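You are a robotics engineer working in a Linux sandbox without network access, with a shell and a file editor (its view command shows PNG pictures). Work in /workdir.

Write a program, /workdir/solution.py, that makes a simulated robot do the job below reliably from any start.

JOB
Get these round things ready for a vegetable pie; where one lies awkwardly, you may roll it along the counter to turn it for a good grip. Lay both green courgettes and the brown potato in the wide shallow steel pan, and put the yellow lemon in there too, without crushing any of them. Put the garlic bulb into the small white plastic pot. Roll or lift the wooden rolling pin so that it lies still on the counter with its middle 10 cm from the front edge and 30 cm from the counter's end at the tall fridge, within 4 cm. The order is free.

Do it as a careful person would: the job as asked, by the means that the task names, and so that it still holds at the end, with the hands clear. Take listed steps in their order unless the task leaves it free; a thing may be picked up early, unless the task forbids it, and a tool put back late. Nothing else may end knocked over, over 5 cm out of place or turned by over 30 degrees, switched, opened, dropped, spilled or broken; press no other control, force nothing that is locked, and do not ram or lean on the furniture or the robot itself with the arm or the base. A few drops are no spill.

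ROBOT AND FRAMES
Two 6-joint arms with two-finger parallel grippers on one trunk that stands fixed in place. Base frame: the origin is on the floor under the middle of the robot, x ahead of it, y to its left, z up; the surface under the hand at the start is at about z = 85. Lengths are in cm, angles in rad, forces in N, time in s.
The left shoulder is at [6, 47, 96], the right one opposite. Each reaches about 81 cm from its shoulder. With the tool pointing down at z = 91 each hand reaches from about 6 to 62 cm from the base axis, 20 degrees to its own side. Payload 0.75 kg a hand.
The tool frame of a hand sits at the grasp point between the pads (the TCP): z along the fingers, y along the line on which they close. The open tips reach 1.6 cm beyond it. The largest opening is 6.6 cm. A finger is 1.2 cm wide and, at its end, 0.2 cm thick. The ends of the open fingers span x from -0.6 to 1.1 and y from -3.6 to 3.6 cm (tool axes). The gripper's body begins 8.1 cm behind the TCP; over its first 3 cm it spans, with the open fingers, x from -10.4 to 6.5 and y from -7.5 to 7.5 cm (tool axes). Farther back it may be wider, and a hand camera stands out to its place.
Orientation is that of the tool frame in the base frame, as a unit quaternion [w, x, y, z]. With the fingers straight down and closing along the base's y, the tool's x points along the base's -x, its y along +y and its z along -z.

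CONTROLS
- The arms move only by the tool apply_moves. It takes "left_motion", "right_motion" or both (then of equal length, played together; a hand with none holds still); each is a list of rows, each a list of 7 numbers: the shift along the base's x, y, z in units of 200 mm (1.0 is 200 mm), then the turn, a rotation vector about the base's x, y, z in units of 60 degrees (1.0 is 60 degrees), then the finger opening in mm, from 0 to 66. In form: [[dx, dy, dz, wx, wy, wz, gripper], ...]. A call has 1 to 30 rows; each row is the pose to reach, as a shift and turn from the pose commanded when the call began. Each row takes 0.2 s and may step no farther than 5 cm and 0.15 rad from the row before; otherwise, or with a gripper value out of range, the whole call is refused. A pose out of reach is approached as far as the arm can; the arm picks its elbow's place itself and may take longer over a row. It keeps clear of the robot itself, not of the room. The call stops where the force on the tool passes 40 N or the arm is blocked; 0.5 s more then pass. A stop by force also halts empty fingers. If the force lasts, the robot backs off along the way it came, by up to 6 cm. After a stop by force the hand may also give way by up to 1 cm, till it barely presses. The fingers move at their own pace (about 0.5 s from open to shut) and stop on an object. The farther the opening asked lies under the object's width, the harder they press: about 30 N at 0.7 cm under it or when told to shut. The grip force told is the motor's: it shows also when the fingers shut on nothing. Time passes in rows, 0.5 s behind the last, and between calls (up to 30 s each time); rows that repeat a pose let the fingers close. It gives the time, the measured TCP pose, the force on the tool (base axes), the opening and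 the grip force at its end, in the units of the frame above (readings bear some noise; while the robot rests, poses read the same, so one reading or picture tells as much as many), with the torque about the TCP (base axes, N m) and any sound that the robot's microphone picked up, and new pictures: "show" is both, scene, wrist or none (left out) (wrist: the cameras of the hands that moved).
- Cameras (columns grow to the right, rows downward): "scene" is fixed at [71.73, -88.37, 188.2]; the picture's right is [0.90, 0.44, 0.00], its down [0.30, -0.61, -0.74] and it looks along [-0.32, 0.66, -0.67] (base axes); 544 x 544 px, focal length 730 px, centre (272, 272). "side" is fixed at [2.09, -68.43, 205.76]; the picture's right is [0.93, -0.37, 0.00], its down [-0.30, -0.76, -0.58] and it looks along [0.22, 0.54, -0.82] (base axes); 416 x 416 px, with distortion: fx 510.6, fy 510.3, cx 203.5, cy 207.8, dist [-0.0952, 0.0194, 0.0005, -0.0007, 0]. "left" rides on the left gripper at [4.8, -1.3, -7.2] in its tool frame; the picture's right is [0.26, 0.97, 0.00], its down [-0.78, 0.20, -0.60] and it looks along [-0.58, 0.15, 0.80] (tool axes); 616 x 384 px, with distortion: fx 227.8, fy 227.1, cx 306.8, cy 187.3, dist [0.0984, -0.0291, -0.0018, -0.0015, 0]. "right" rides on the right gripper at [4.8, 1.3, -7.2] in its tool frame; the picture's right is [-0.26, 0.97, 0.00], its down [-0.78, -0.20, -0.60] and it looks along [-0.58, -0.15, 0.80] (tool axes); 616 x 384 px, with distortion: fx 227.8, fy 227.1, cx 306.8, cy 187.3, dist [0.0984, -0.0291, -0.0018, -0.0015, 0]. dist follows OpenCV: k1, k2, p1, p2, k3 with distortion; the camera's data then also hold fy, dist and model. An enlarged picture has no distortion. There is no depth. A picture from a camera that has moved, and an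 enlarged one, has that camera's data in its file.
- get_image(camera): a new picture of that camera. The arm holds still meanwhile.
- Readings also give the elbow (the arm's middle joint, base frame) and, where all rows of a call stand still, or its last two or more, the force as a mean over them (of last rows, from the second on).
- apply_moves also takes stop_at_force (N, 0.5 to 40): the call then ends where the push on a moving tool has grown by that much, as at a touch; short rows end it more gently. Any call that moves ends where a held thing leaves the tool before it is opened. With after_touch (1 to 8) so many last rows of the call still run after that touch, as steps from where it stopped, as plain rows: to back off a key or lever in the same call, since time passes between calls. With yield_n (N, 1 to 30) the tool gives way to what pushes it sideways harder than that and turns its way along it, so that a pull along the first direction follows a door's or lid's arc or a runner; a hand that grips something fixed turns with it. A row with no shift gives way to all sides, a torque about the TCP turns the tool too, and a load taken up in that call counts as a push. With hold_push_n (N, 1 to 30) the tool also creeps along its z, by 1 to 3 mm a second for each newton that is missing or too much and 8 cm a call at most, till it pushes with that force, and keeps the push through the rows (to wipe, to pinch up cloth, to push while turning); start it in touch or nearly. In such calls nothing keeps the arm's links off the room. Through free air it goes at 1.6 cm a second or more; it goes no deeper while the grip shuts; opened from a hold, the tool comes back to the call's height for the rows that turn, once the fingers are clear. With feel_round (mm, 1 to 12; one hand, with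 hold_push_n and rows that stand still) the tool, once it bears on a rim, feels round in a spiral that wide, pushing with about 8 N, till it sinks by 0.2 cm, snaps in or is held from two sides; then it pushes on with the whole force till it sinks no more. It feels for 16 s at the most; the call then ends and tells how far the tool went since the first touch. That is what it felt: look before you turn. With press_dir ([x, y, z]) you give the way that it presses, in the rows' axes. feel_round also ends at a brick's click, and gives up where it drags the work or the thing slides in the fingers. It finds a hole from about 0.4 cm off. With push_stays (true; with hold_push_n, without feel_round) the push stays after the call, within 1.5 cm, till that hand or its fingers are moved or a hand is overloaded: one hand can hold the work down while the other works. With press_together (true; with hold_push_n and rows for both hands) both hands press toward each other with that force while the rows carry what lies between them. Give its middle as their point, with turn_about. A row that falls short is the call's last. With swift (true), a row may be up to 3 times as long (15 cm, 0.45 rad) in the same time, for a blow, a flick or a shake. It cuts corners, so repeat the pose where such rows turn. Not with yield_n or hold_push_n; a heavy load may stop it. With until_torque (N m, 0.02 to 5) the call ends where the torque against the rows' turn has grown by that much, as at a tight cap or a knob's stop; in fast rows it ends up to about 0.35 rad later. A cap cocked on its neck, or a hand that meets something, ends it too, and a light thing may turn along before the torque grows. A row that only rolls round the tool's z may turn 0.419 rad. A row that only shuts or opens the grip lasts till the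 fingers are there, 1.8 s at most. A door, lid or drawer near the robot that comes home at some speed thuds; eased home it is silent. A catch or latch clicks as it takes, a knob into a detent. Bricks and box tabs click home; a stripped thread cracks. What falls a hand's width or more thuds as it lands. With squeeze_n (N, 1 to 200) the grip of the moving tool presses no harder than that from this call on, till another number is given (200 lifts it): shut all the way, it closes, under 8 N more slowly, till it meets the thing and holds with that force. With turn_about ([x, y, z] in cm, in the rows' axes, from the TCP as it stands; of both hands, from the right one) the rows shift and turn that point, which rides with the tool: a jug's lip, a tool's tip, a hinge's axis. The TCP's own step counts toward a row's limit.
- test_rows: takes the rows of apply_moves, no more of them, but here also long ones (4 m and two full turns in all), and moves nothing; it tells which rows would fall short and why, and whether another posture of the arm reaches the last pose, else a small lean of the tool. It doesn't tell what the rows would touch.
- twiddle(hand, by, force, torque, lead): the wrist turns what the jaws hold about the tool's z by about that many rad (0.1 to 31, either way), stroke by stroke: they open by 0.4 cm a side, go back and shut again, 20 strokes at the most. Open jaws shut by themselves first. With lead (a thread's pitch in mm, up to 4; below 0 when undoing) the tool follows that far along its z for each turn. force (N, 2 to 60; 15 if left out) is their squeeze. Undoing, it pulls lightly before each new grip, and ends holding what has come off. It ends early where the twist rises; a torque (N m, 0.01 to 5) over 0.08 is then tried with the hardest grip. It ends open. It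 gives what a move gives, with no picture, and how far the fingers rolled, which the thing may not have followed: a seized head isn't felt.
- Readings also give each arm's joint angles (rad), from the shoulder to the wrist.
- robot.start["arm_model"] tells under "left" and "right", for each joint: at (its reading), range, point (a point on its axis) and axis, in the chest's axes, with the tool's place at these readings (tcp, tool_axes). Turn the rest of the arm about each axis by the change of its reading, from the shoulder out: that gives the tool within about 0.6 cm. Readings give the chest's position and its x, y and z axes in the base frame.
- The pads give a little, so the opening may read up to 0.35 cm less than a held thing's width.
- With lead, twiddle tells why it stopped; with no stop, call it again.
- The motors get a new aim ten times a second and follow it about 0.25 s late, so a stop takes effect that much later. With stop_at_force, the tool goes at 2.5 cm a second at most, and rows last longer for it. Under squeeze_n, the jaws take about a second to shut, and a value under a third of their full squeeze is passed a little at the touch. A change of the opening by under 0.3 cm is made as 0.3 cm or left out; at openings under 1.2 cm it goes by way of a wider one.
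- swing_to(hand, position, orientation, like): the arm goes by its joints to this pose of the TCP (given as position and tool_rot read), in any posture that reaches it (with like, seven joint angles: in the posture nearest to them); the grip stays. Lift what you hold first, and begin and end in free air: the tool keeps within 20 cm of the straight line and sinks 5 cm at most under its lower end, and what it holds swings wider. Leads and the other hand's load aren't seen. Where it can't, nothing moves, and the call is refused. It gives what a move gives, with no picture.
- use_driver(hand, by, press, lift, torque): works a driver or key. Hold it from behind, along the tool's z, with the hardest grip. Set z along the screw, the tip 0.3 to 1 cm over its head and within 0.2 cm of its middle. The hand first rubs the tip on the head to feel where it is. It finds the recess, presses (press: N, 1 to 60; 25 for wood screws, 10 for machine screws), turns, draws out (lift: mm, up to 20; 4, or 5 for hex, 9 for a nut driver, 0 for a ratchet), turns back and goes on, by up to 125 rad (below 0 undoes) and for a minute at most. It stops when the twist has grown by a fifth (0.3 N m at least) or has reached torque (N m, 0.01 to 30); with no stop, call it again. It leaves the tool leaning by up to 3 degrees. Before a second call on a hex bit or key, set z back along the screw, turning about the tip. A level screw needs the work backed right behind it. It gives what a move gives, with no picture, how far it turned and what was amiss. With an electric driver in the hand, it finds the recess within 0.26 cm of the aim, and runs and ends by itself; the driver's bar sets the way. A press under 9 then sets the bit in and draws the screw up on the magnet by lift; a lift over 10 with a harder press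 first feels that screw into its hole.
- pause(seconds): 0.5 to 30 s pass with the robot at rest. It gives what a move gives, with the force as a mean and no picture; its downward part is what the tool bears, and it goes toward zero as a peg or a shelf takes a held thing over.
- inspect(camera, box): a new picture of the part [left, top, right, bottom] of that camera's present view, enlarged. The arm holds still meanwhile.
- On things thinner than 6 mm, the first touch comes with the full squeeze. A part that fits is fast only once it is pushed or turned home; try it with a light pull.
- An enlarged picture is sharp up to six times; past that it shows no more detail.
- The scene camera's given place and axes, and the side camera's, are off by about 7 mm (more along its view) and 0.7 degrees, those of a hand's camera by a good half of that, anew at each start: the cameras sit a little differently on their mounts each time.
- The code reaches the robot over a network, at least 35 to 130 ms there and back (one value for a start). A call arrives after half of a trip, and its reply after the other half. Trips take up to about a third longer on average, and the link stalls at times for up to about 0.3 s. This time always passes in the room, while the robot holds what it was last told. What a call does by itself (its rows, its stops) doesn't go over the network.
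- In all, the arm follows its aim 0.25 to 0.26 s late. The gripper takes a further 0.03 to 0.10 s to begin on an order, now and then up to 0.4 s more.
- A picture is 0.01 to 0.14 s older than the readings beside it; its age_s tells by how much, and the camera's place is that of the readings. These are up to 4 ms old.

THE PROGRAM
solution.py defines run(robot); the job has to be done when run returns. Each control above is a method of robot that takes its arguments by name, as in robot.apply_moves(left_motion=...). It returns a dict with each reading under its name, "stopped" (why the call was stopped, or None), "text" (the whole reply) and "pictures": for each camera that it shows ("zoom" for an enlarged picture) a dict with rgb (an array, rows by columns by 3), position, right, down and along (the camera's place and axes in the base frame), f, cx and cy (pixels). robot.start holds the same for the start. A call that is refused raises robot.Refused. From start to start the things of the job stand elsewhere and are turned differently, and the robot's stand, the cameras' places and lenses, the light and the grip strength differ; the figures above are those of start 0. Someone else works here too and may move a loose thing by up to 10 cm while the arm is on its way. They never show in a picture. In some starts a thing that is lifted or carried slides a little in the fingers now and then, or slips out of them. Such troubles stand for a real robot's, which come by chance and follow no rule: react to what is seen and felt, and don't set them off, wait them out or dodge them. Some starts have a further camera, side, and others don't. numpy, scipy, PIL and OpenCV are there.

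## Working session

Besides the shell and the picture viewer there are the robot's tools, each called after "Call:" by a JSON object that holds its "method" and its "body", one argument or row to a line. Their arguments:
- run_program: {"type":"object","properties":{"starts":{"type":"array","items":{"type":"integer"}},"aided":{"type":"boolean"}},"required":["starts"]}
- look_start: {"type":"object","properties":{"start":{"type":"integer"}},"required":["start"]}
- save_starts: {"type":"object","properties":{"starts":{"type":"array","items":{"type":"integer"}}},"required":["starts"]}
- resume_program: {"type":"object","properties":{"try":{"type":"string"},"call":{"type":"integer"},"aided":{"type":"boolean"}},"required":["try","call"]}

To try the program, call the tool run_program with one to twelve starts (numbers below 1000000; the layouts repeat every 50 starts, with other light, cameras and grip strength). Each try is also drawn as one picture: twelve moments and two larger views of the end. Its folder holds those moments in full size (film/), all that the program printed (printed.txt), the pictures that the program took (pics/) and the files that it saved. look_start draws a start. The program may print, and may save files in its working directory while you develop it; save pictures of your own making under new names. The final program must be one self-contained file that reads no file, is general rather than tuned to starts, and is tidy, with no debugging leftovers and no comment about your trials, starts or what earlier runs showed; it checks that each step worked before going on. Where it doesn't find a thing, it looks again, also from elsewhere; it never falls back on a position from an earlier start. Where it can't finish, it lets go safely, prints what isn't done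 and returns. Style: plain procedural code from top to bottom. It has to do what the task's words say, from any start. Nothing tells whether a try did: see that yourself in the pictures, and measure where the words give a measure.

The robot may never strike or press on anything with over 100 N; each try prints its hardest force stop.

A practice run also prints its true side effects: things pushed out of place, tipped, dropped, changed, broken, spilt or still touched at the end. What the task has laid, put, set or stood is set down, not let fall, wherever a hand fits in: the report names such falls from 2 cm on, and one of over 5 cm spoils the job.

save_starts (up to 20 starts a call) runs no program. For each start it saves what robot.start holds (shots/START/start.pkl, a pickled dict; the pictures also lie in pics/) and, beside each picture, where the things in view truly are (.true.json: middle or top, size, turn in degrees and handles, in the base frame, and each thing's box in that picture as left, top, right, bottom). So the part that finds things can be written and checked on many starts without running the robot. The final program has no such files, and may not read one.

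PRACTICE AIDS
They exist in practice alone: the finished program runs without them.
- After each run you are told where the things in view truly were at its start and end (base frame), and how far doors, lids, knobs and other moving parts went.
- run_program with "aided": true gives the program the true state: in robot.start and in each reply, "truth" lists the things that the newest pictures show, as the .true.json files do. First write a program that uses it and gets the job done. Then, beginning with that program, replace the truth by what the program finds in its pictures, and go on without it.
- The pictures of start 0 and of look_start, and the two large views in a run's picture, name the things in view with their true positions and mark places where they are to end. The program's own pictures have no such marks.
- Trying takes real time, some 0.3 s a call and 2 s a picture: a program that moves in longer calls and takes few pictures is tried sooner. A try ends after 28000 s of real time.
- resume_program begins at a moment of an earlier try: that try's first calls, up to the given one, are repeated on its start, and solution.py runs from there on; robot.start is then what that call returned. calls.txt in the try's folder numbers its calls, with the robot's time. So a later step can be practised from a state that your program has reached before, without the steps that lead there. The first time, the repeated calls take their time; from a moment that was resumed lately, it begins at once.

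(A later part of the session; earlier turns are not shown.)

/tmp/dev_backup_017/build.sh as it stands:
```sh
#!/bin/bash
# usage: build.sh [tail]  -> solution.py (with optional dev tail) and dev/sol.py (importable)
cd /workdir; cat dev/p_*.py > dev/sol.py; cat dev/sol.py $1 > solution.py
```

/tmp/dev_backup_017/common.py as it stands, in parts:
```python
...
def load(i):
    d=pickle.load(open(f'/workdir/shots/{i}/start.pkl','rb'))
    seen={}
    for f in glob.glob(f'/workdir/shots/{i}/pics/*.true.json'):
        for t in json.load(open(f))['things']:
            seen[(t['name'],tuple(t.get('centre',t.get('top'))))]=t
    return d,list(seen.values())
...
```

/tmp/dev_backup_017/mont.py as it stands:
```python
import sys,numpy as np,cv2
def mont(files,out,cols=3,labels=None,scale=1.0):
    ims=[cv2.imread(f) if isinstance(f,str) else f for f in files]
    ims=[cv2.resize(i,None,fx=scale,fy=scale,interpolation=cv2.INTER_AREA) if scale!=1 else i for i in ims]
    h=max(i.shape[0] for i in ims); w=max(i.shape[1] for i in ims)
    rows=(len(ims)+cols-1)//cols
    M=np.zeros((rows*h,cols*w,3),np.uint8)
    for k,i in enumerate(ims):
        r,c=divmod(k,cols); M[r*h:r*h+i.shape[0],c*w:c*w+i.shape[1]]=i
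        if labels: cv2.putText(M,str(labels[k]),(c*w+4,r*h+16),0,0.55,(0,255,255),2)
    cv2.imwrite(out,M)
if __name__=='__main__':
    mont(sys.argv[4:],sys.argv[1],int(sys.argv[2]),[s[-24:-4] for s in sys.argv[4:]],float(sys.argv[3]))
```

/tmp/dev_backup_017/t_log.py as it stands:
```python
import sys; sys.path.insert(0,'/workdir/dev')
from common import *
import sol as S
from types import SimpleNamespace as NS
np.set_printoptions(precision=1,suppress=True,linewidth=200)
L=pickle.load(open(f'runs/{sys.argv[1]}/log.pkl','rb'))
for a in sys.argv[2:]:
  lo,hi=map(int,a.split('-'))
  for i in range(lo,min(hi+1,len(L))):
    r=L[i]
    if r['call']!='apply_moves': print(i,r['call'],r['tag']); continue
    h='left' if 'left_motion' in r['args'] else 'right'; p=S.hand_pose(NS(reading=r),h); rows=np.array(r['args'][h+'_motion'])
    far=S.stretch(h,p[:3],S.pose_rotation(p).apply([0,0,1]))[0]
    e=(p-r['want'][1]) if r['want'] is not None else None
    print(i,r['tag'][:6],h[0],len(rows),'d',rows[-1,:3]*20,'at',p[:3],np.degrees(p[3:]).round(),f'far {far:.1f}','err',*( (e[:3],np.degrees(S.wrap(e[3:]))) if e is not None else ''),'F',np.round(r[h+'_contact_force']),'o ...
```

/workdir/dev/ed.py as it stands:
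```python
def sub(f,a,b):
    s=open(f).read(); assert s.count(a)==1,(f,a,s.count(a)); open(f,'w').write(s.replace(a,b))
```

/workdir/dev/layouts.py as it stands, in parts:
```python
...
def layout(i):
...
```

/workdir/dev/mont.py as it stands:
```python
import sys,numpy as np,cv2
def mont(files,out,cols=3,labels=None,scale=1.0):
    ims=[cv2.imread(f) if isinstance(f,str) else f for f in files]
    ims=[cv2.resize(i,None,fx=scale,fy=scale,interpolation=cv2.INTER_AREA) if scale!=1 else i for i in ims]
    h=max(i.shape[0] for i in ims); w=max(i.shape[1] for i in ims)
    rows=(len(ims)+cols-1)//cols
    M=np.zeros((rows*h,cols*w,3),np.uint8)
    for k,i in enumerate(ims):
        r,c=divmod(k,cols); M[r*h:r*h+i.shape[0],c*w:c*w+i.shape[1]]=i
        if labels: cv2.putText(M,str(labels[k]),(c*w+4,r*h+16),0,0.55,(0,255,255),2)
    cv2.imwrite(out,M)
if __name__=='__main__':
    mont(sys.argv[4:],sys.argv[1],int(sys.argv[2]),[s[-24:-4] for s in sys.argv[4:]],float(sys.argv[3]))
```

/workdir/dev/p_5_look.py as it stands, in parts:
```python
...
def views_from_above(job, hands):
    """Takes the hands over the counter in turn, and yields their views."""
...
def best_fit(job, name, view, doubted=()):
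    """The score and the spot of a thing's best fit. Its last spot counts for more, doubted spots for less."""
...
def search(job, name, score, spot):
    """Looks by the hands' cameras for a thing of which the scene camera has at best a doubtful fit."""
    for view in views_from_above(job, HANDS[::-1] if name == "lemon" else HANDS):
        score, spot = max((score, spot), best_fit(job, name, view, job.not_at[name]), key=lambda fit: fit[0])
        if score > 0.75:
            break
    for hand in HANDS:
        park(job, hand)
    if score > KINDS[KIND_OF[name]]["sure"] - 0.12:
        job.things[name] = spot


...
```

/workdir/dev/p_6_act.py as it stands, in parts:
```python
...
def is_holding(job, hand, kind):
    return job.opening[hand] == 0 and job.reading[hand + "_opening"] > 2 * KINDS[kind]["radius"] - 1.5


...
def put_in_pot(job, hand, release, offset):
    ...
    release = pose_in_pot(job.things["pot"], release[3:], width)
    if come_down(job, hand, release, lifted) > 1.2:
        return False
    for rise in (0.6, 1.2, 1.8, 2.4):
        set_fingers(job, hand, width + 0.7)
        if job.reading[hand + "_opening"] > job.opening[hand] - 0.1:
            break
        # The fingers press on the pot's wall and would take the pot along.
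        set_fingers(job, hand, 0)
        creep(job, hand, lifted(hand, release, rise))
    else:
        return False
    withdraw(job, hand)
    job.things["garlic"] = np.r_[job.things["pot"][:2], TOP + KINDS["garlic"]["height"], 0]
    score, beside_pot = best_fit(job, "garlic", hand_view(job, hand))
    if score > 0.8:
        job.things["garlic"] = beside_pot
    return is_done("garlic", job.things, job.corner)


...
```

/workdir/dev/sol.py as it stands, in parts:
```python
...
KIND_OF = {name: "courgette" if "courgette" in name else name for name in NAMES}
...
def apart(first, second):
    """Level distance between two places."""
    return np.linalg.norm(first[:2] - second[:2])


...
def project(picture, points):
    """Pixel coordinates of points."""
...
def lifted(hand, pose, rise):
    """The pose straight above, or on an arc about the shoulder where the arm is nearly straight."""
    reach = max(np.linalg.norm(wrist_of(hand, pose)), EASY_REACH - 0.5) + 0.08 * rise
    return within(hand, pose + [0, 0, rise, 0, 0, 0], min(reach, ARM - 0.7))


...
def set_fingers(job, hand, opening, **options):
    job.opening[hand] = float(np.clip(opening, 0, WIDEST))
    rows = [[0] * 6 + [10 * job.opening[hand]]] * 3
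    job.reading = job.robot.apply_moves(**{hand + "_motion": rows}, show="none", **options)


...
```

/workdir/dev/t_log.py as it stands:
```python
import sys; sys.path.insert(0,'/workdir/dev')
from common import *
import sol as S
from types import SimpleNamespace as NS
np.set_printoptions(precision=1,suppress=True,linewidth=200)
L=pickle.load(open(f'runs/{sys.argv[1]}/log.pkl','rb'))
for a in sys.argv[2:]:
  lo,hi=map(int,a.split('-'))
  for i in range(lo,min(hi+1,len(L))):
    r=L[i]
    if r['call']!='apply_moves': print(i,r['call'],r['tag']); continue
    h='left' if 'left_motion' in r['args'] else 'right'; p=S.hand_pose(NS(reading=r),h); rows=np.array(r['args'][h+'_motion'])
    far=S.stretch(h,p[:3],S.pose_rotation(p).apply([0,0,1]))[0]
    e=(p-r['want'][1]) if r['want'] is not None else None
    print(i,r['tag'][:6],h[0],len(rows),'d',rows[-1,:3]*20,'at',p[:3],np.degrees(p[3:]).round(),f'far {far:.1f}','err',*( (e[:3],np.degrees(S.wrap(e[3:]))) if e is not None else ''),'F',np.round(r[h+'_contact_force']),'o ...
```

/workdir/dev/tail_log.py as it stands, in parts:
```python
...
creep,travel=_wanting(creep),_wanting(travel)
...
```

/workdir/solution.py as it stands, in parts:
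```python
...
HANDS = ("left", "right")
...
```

```bash
cd /workdir; export OMP_NUM_THREADS=1; cat dev/common.py | head -40; python3 - <<'E'
import sys; sys.path.insert(0,'/workdir/dev')
from common import *
import sol as S
L=pickle.load(open('runs/033_start631/log.pkl','rb'))
def pic(i,c):
    p=dict(L[i]['pictures'][c]); p['rgb']=cv2.imdecode(p['rgb'],1); return p
ims=[]
sc=[i for i in range(40) if L[i]['call']=='get_image'][0]
for i,c in ((sc,'scene'),(31,'left')):
    p=pic(i,c); im=p['rgb'][...,::-1].copy()
    for pt,col in (([79.1,37.8,87.1],(0,0,255)),([38.1,29.7,87.1],(0,255,0))):
        u=S.project(p,np.array(pt)); cv2.circle(im,tuple(int(x) for x in u),16,col,1)
    ims.append(cv2.copyMakeBorder(im,0,544-im.shape[0],0,0,0))
cv2.imwrite('dev/a.jpg',np.hstack(ims))
E
```

```text
import json,pickle,glob,numpy as np,cv2
def load(i):
    d=pickle.load(open(f'/workdir/shots/{i}/start.pkl','rb'))
    seen={}
    for f in glob.glob(f'/workdir/shots/{i}/pics/*.true.json'):
        for t in json.load(open(f))['things']:
            seen[(t['name'],tuple(t.get('centre',t.get('top'))))]=t
    return d,list(seen.values())
from scipy.spatial.transform import Rotation as Rot
from mont import mont
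def quat(q): return Rot.from_quat([q[1],q[2],q[3],q[0]])
def project(p,P):
    P=np.asarray(P,float)-p['position']
    z=P@p['along']; x=P@p['right']/z; y=P@p['down']/z
    if 'dist' in p:
        k1,k2,p1,p2,k3=p['dist']; r=x*x+y*y; g=1+k1*r+k2*r*r
        x,y=x*g+2*p1*x*y+p2*(r+2*x*x),y*g+p1*(r+2*y*y)+2*p2*x*y
    return np.stack([p['f']*x+p['cx'],p.get('fy',p['f'])*y+p['cy']],-1)
def ray(p,u,v): return p['along']+p['right']*(u-p['cx'])/p['f']+p['down']*(v-p['cy'])/p['f']
def corner(T):
    c=[t for t in T if t['name']=='cooled counter top'][0]; return np.array([c['top'][0]-41,c['top'][1]+95])
def flat(p,x0,x1,y0,y1,z,s):
    X,Y=np.meshgrid(np.arange(x0,x1,1/s),np.arange(y0,y1,1/s),indexing='ij')
    u=project(p,np.stack([X,Y,X*0+z],-1)).astype(np.float32)-.5
    return cv2.remap(p['rgb'],u[...,0],u[...,1],cv2.INTER_LINEAR)
def loadlog(path):
    log=pickle.load(open(path,'rb'))
    for r in log:
        for p in r['pictures'].values():
            if p['rgb'].ndim<3: p['rgb']=cv2.imdecode(p['rgb'],1)
    return log
def tagged(log,tag): return [r for r in log if r['tag'].startswith(tag)]
```

View /workdir/dev/a.jpg

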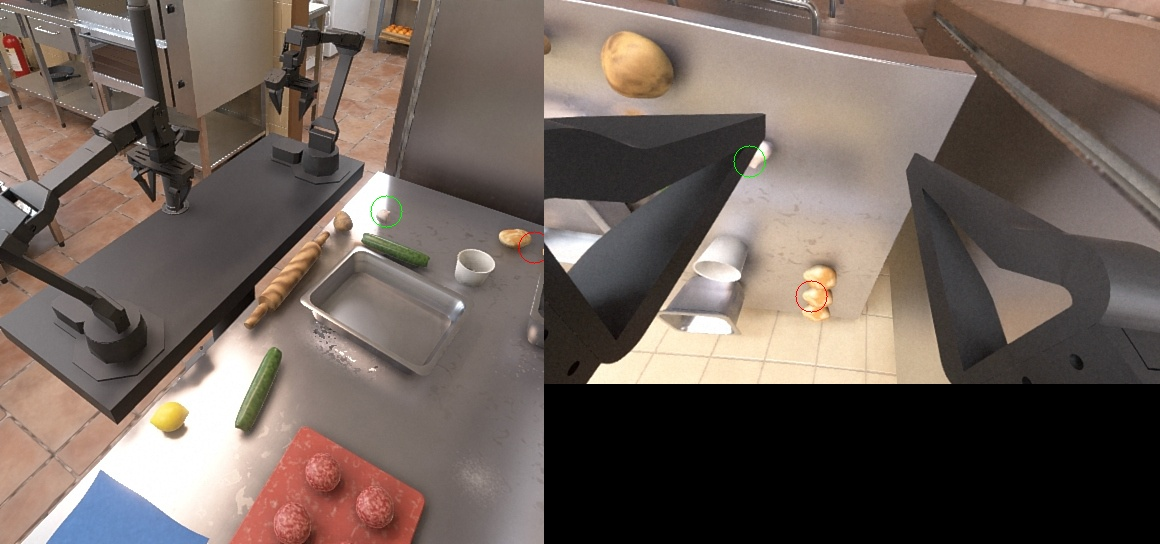

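```bash
cd /workdir; export OMP_NUM_THREADS=1; cat > dev/t_far.py <<'E'
from layouts import *
rows=[]
for f in sorted(glob.glob('/workdir/runs/0[123]*/log.pkl')):
    try: L=pickle.load(open(f,'rb'))
    except Exception: continue
    th,c=layout(int(f.split('start')[1].split('/')[0])%50)
    for i,r in enumerate(L[:70]):
        for n in r.get('notes',[]):
            if n['f']=='search':
                name=n['args'][0]
                for j in range(n['n'],i+1):
                    for m in L[j].get('notes',[]):
                        cams=[k for k in L[j]['pictures'] if k in S.HANDS]
                        if m['f']=='best_fit' and m['args'][0]==name and m['result'][1] is not None and cams:
                            sp=m['result'][1]; err=min(S.apart(sp,th[o]) for o in th if S.KIND_OF[o]==S.KIND_OF[name])
                            rows.append((S.apart(sp,np.array(L[j]['pictures'][cams[0]]['position'])),m['result'][0],err,name,f[14:-8],j))
for r in sorted(rows):
    if r[1]>0.55: print(f'{r[0]:.0f} {r[1]:.2f} {"ok" if r[2]<4 else "FALSE"} {r[3][:3]}',end=' | ')
E
cd dev; python3 t_far.py | cut -c1-3500
```

```text
7 0.82 ok rol | 10 0.84 FALSE gar | 11 0.82 ok pot | 12 0.94 ok gar | 12 0.94 ok gar | 14 0.90 ok gar | 14 0.90 ok gar | 14 0.89 ok gar | 15 0.81 ok lem | 19 0.81 ok pot | 19 0.80 ok pot | 20 0.87 ok pot | 20 0.87 ok sec | 20 0.85 ok pot | 21 0.88 ok gar | 21 0.89 ok pot | 21 0.88 ok pot | 21 0.89 ok gar | 22 0.87 ok gar | 22 0.70 ok gar | 22 0.71 ok gar | 22 0.87 ok pot | 23 0.86 ok pot | 23 0.70 ok pot | 23 0.81 ok gar | 24 0.76 ok gar | 24 0.79 ok gar | 24 0.79 ok gar | 24 0.76 ok pot | 24 0.76 ok pot | 25 0.79 ok gar | 29 0.62 ok rol | 35 0.65 FALSE gar | 49 0.70 ok pot | 49 0.70 ok pot | 52 0.62 FALSE gar | 56 0.56 FALSE gar | 61 0.75 FALSE gar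 | 62 0.73 FALSE gar | 63 0.56 FALSE gar | 64 0.59 FALSE gar | 
```

```bash
cd /workdir/dev; export OMP_NUM_THREADS=1; echo "print(); [print(r) for r in sorted(rows) if r[1]>0.6 and r[2]>4]" >> t_far.py; python3 t_far.py | tail -n +2 | cut -c1-200; python3 - <<'E'
from ed import sub
sub('p_5_look.py','''    """Looks by the hands' cameras for a thing of which the scene camera has at best a doubtful fit."""
    for view in views_from_above(job, HANDS[::-1] if name == "lemon" else HANDS):
        score, spot = max((score, spot), best_fit(job, name, view, job.not_at[name]), key=lambda fit: fit[0])
''','''    """Looks by the hands' cameras for a thing of which the scene camera has at best a doubtful fit.

    A fit far from the camera is small in its picture, and counts for less."""
    for view in views_from_above(job, HANDS[::-1] if name == "lemon" else HANDS):
        seen, place = best_fit(job, name, view, job.not_at[name])
        seen -= 0 if place is None else 0.006 * max(apart(place, view["position"]) - 30, 0)
        score, spot = max((score, spot), (seen, place), key=lambda fit: fit[0])
''')
E
cat > tail_stall.py <<'E'

PIN_LEVER=63.0
E
cd /workdir; dev/build.sh "dev/tail_log.py dev/tail_stall.py"; tail -3 solution.py
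```

```text
(np.float64(10.10514366563486), np.float64(0.8392333765527724), np.float64(5.037955381968696), 'garlic', '021_start354', 43)
(np.float64(35.48422204899408), np.float64(0.6527133000041176), np.float64(39.18910534073677), 'garlic', '025_start369', 34)
(np.float64(52.15953195961201), np.float64(0.6205423534786152), np.float64(32.164176616729776), 'garlic', '020_start313', 32)
(np.float64(60.796883552733284), np.float64(0.7525122468147862), np.float64(41.78696983363681), 'garlic', '033_start631', 31)
(np.float64(62.04245082350253), np.float64(0.7323577410886488), np.float64(33.19987435199141), 'garlic', '021_start354', 42)
    finally: pickle.dump(robot.log,open('log.pkl','wb'))

PIN_LEVER=63.0
```

Call:
{"method": "run_program", "body": {
  "starts": [93,143]
}}

```text
start 93: the program ran to its end; ended at 557 s after 289 calls; force stops 4, the hardest at 40 N; side effects: none; picture: runs/034_start93/film.png
truly, at the start (base frame, cm): courgette middle [54.2, -28.7, 87.1], turned 0.0 degrees; wide steel pan middle [64.7, -9.7, 88.2], turned -4.0 degrees; courgette middle [57.4, 11.1, 87.1], turned -174.0 degrees; unpeeled potato middle [34.1, 29.7, 87.4], turned 68.0 degrees; garlic middle [49.8, 21.8, 87.1], turned 120.0 degrees; deli pot middle [68.1, 22.5, 88.1], turned 73.0 degrees; lemon middle [37.0, -54.8, 87.6], turned 155.0 degrees; rolling pin middle [35.4, -13.2, 87.6], turned -101.0 degrees; cooled counter top top [71.0, -40.0, 85.0], turned -90.0 degrees
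truly, at the end (base frame, cm): courgette middle [62.6, -17.5, 87.1], turned -3.0 degrees; wide steel pan middle [64.6, -9.8, 88.2], turned -4.0 degrees; courgette middle [63.8, -5.2, 87.1], turned 176.0 degrees; unpeeled potato middle [66.4, -10.9, 87.8], turned -119.0 degrees; garlic middle [67.8, 22.6, 87.4], turned 153.0 degrees; deli pot middle [67.5, 22.7, 88.1], turned 74.0 degrees; lemon middle [55.3, -10.3, 87.9], turned 164.0 degrees; rolling pin middle [39.3, 25.5, 87.5], turned -89.0 degrees; cooled counter top top [71.0, -40.0, 85.0], turned -90.0 degrees
truly, parts that move: top cold drawer slides from 0 (shut) to 460 (open) mm: 0 at the start, 0 to 0 on the way, 0 at the end
PAN@30 SEARCH potato@35 SEARCH garlic@39 gar:l lem:r fir:r STOP 118 stopped in row 10 (left hand):; STOP 119 stopped in row 9 (left hand): ; STOP 120 stopped in row 9 (left hand): ; STOP 122 stopped in row 6 (left hand): ; ASIDE@133 rol:l FAIL@133 rol:l sec:l sec:r pot:l pot:r rol:l All is in place.

start 143: the program ran to its end; ended at 787 s after 377 calls; force stops 16, the hardest at 40 N; side effects: none; picture: runs/034_start143/film.png
truly, at the start (base frame, cm): courgette middle [54.2, -28.7, 87.1], turned 0.0 degrees; wide steel pan middle [64.7, -9.7, 88.2], turned -4.0 degrees; courgette middle [57.4, 11.1, 87.1], turned -174.0 degrees; unpeeled potato middle [34.1, 29.7, 87.4], turned 68.0 degrees; garlic middle [49.8, 21.8, 87.1], turned 120.0 degrees; deli pot middle [68.1, 22.5, 88.1], turned 73.0 degrees; lemon middle [37.0, -54.8, 87.6], turned 155.0 degrees; rolling pin middle [35.4, -13.2, 87.6], turned -101.0 degrees; cooled counter top top [71.0, -40.0, 85.0], turned -90.0 degrees; wiping cloth middle [45.2, -80.1, 85.0], its own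 corners [[31.3, -69.4, 85.1], [34.2, -93.2, 85.1], [58.2, -90.5, 85.1], [55.4, -66.8, 85.1]], 100% lying open; mince portion middle [66.0, -68.0, 88.9], turned 56.0 degrees; mince portion middle [66.0, -58.0, 88.9], turned 67.0 degrees
truly, at the end (base frame, cm): courgette middle [60.7, -15.9, 87.5], turned -4.0 degrees; wide steel pan middle [64.6, -9.9, 88.2], turned -4.0 degrees; courgette middle [60.6, -3.2, 87.1], turned 12.0 degrees; unpeeled potato middle [66.3, -10.0, 87.8], turned -117.0 degrees; garlic middle [68.7, 22.2, 87.5], turned 127.0 degrees; deli pot middle [68.0, 22.7, 88.1], turned 71.0 degrees; lemon middle [55.0, -10.0, 87.9], turned 171.0 degrees; rolling pin middle [39.9, 25.4, 87.6], turned -89.0 degrees; cooled counter top top [71.0, -40.0, 85.0], turned -90.0 degrees
truly, parts that move: top cold drawer slides from 0 (shut) to 460 (open) mm: 0 at the start, 0 to 0 on the way, 0 at the end
PAN@31 gar:l FAIL@62 SEARCH garlic@76 lem:r SEARCH garlic@110 fir:r SEARCH garlic@146 STOP 154 stopped in row 10 (left hand):; STOP 155 stopped in row 9 (left hand): ; STOP 156 stopped in row 9 (left hand): ; STOP 158 stopped in row 6 (left hand): ; STOP 159 stopped in row 12 (left hand):; STOP 160 stopped in row 18 (left hand):; ASIDE@172 rol:l FAIL@172 STOP 183 stopped in row 10 (left hand):; STOP 184 stopped in row 9 (left hand): ; STOP 185 stopped in row 10 (left hand):; STOP 187 stopped in row 6 (left hand): ; STOP 188 stopped in row 13 (left hand):; STOP 189 stopped in row 18 (left hand):; ASIDE@203 rol:l FAIL@203 STOP 214 stopped in row 10 (left hand):; STOP 215 stopped in row 9 (left hand): ; STOP 216 stopped in row 9 (left hand): ; STOP 218 stopped in row 6 (left hand): ; ASIDE@229 rol:l FAIL@229 pot:l pot:r sec:l sec:r rol:r rol:l Not found: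 garlic
Not in place: garlic
```

```bash
cd /workdir; export OMP_NUM_THREADS=1; python3 dev/t_log.py 034_start143 44-64 | cut -c1-200; python3 - <<'E' | cut -c1-250
import pickle,numpy as np
np.set_printoptions(precision=1,suppress=True)
L=pickle.load(open('runs/034_start143/log.pkl','rb'))
for i in range(40,150):
    for n in L[i].get('notes',[]):
        if n['args'] and isinstance(n['args'][0],str) and (n['args'][0]=='garlic' or n['args'][0]=='pot' and i<66) and n['f']=='best_fit': print(i,L[i]['call'],n['args'][0],round(n['result'][0],2),n['result'][1])
        elif n['f'] in('put_in_pot','come_down') and i<66: print(i,n['f'],n['result'])
E
```

```text
44  l 10 d [ 0.  -0.  11.7] at [49.6 22.4 96.7] [-30.   0.  -9.] far 51.2 err F [ -1.   0. -10.] op 4.54 10.5  
45  l 9 d [14.6  2.7 -1. ] at [63.6 25.  97.4] [-22.   0. -34.] far 53.7 err [-0.9  0.5 -0.6] [-0.5  0.2  0.7] F [-22.   8.  -3.] op 4.54 10.0  
46 get_image 
47  l 8 d [ 4.2 -1.9 -2.2] at [68.3 23.2 95.2] [-21.  -0. -35.] far 57.4 err [0.5 0.1 0.1] [-0.2 -0.1 -0.4] F [-29.  12.  -5.] op 4.54 10.0  
48  l 2 d [-0.2 -0.2 -1.9] at [68.1 23.  93.7] [-21.   0. -35.] far 56.9 err [ 0.  -0.   0.4] [ 0.3  0.1 -0.6] F [ 7. -2.  6.] op 4.54 9.4  
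49  l 2 d [ 0.2 -0.1 -1.9] at [68.1 22.8 91.8] [-21.   0. -34.] far 56.8 err [-0.2 -0.1 -0. ] [-0.1  0.1  0.3] F [ 1. -0.  5.] op 4.54 9.6  
50  l 2 d [ 0.3  0.  -1.2] at [68.5 22.9 90.7] [-21.  -0. -34.] far 56.8 err [0.1 0.  0.1] [ 0.2 -0.1 -0.1] F [ 6. -2.  6.] op 4.54 9.6  
51  l 3 d [0. 0. 0.] at [68.5 22.9 90.7] [-21.  -0. -34.] far 56.8 err F [ 3. -1.  1.] op 5.12 0.0  
52  l 3 d [0. 0. 0.] at [68.5 23.  90.7] [-21.  -0. -34.] far 56.8 err F [ 7. -2.  2.] op 0.0 22.6  
53  l 2 d [-0.2 -0.1  0.5] at [68.4 23.  90.6] [-21.  -0. -34.] far 56.8 err [ 0.1  0.1 -0.6] [ 0.1 -0.2  0.3] F [-8.  4.  0.] op 0.0 23.3  
54  l 3 d [0. 0. 0.] at [68.4 22.9 90.6] [-21.  -0. -34.] far 56.8 err F [ 3. -2.  1.] op 5.1 0.1  
55  l 3 d [0. 0. 0.] at [68.4 23.  90.6] [-21.  -0. -34.] far 56.8 err F [-15.   7.  -2.] op 0.0 16.1  
56  l 2 d [-0.1 -0.1  1.2] at [68.2 22.7 90.5] [-21.  -0. -33.] far 56.9 err [-0.1 -0.2 -1.3] [ 0.1 -0.2  0.9] F [ 8. -2. -2.] op 0.0 16.3  
57  l 3 d [0. 0. 0.] at [68.2 22.7 90.6] [-21.   0. -34.] far 56.8 err F [ 4. -2.  2.] op 4.96 0.1  
58  l 3 d [0. 0. 0.] at [68.1 22.6 90.6] [-21.  -0. -33.] far 56.8 err F [ 4. -2.  1.] op 0.0 0.2  
59  l 2 d [0.1 0.4 1.8] at [68.  23.1 90.5] [-21.   0. -32.] far 56.8 err [-0.3  0.2 -1.9] [-0.   0.1  1.9] F [-0. -1. -9.] op 0.0 0.1  
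60  l 3 d [0. 0. 0.] at [68.  23.1 90.8] [-21.   0. -33.] far 56.8 err F [-5.  1. -0.] op 5.12 0.1  
61  l 3 d [0. 0. 0.] at [68.  23.1 90.7] [-21.   0. -33.] far 56.8 err F [16. -6.  3.] op 0.0 25.8  
62  l 4 d [ 0.1 -0.1  2.3] at [68.4 23.  93. ] [-21.   0. -34.] far 57.3 err [ 0.3 -0.  -0.1] [-0.1  0.2  0.3] F [-3.  1. -9.] op 0.0 25.9  
63  l 2 d [-0.3  0.1  1.3] at [68.2 23.  94.1] [-21.   0. -34.] far 57.3 err F [ -2.   1. -10.] op 0.0 25.7  
64  l 22 d [-52.9  -6.2  13.6] at [ 16.1  16.4 111. ] [-74.  -0.  -8.] far 45.6 err [ 9.1 -9.6 -1. ] [15.7 -0.2 -8.2] F [  4. -14.   6.] op 6.6 0.1  
42 come_down -0.07105172307134922
46 get_image pot 0.68 [67.8 23.1 91.1 -0. ]
50 come_down 0.06609444898261074
62 put_in_pot False
66 get_image garlic 0.34 [ 32.8 -61.9  87.1   0. ]
67 apply_moves garlic 0.43 [71.8 38.4 87.1  0. ]
68 apply_moves garlic 0.31 [74.7 38.4 87.1  0. ]
69 apply_moves garlic 0.43 [77.7 -2.8 87.5 -0. ]
70 apply_moves garlic 0.48 [ 74.8 -14.   87.5   0. ]
72 apply_moves garlic 0.31 [ 81.5 -24.2  87.1  -0. ]
73 apply_moves garlic 0.37 [ 48.2 -25.9  87.1   0. ]
74 apply_moves garlic 0.24 [82.  -1.5 87.1  0. ]
75 apply_moves garlic 0.66 [81.9 44.4 87.1  0. ]
100 get_image garlic 0.31 [49.8 -4.7 87.5 -0. ]
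101 apply_moves garlic 0.45 [71.8 38.2 87.1 -0. ]
102 apply_moves garlic 0.4 [74.3 38.4 87.1  0. ]
103 apply_moves garlic 0.46 [77.2 -4.8 87.5  0. ]
104 apply_moves garlic 0.53 [ 74.8 -14.3  87.5   0. ]
106 apply_moves garlic 0.25 [ 82.  -24.1  87.1   0. ]
107 apply_moves garlic 0.31 [ 48.3 -25.8  87.1  -0. ]
108 apply_moves garlic 0.21 [ 63.  -26.3  87.1   0. ]
109 apply_moves garlic 0.66 [81.6 44.3 87.1  0. ]
136 get_image garlic 0.27 [ 32.4 -63.   87.1   0. ]
137 apply_moves garlic 0.43 [71.8 38.3 87.1  0. ]
138 apply_moves garlic 0.53 [73.1 38.9 87.1  0. ]
139 apply_moves garlic 0.45 [77.2 -3.8 87.5  0. ]
140 apply_moves garlic 0.52 [ 75.  -15.   87.5   0. ]
142 apply_moves garlic 0.31 [ 82.2 -24.3  87.1   0. ]
143 apply_moves garlic 0.48 [ 48.1 -25.2  87.1  -0. ]
144 apply_moves garlic 0.25 [81.8 -1.9 87.1  0. ]
145 apply_moves garlic 0.67 [81.9 44.6 87.1 -0. ]
```

```bash
cd /workdir/dev; python3 - <<'E'
from ed import sub
sub('p_6_act.py','''        set_fingers(job, hand, 0)
        creep(job, hand, lifted(hand, release, rise))
''','''        set_fingers(job, hand, 0)
        if not is_holding(job, hand, "garlic"):
            set_fingers(job, hand, width / 2)
            break
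        creep(job, hand, lifted(hand, release, rise))
''')
E
cd /workdir; dev/build.sh dev/tail_log.py; export OMP_NUM_THREADS=1; python3 - <<'E' | cut -c1-1500
import pickle,glob,numpy as np
out=[]
for f in sorted(glob.glob('/workdir/runs/0[23]*/log.pkl')):
    try: L=pickle.load(open(f,'rb'))
    except Exception: continue
    for i,r in enumerate(L):
        for n in r.get('notes',[]):
            if n['f']=='put_in_pot':
                for j in range(n['n'],i+1):
                    q=L[j]
                    if q['call']=='apply_moves':
                        h='left' if 'left_motion' in q['args'] else 'right'; m=q['args'][h+'_motion']
                        if m[-1][-1]>1: out.append((round(q[h+'_opening']-m[-1][-1]/10,2),f[14:-8])); break
print(len(out),sorted(out)[:12],np.median([o[0] for o in out]))
E
```

```text
70 [(-0.37, '025_start402'), (-0.29, '025_start401'), (-0.15, '030_start563'), (-0.14, '021_start355'), (-0.14, '033_start143'), (-0.12, '022_start352'), (-0.12, '034_start143'), (-0.11, '022_start357'), (-0.08, '024_start366'), (-0.07, '020_start313'), (-0.06, '021_start351'), (-0.05, '030_start569')] -0.01
```

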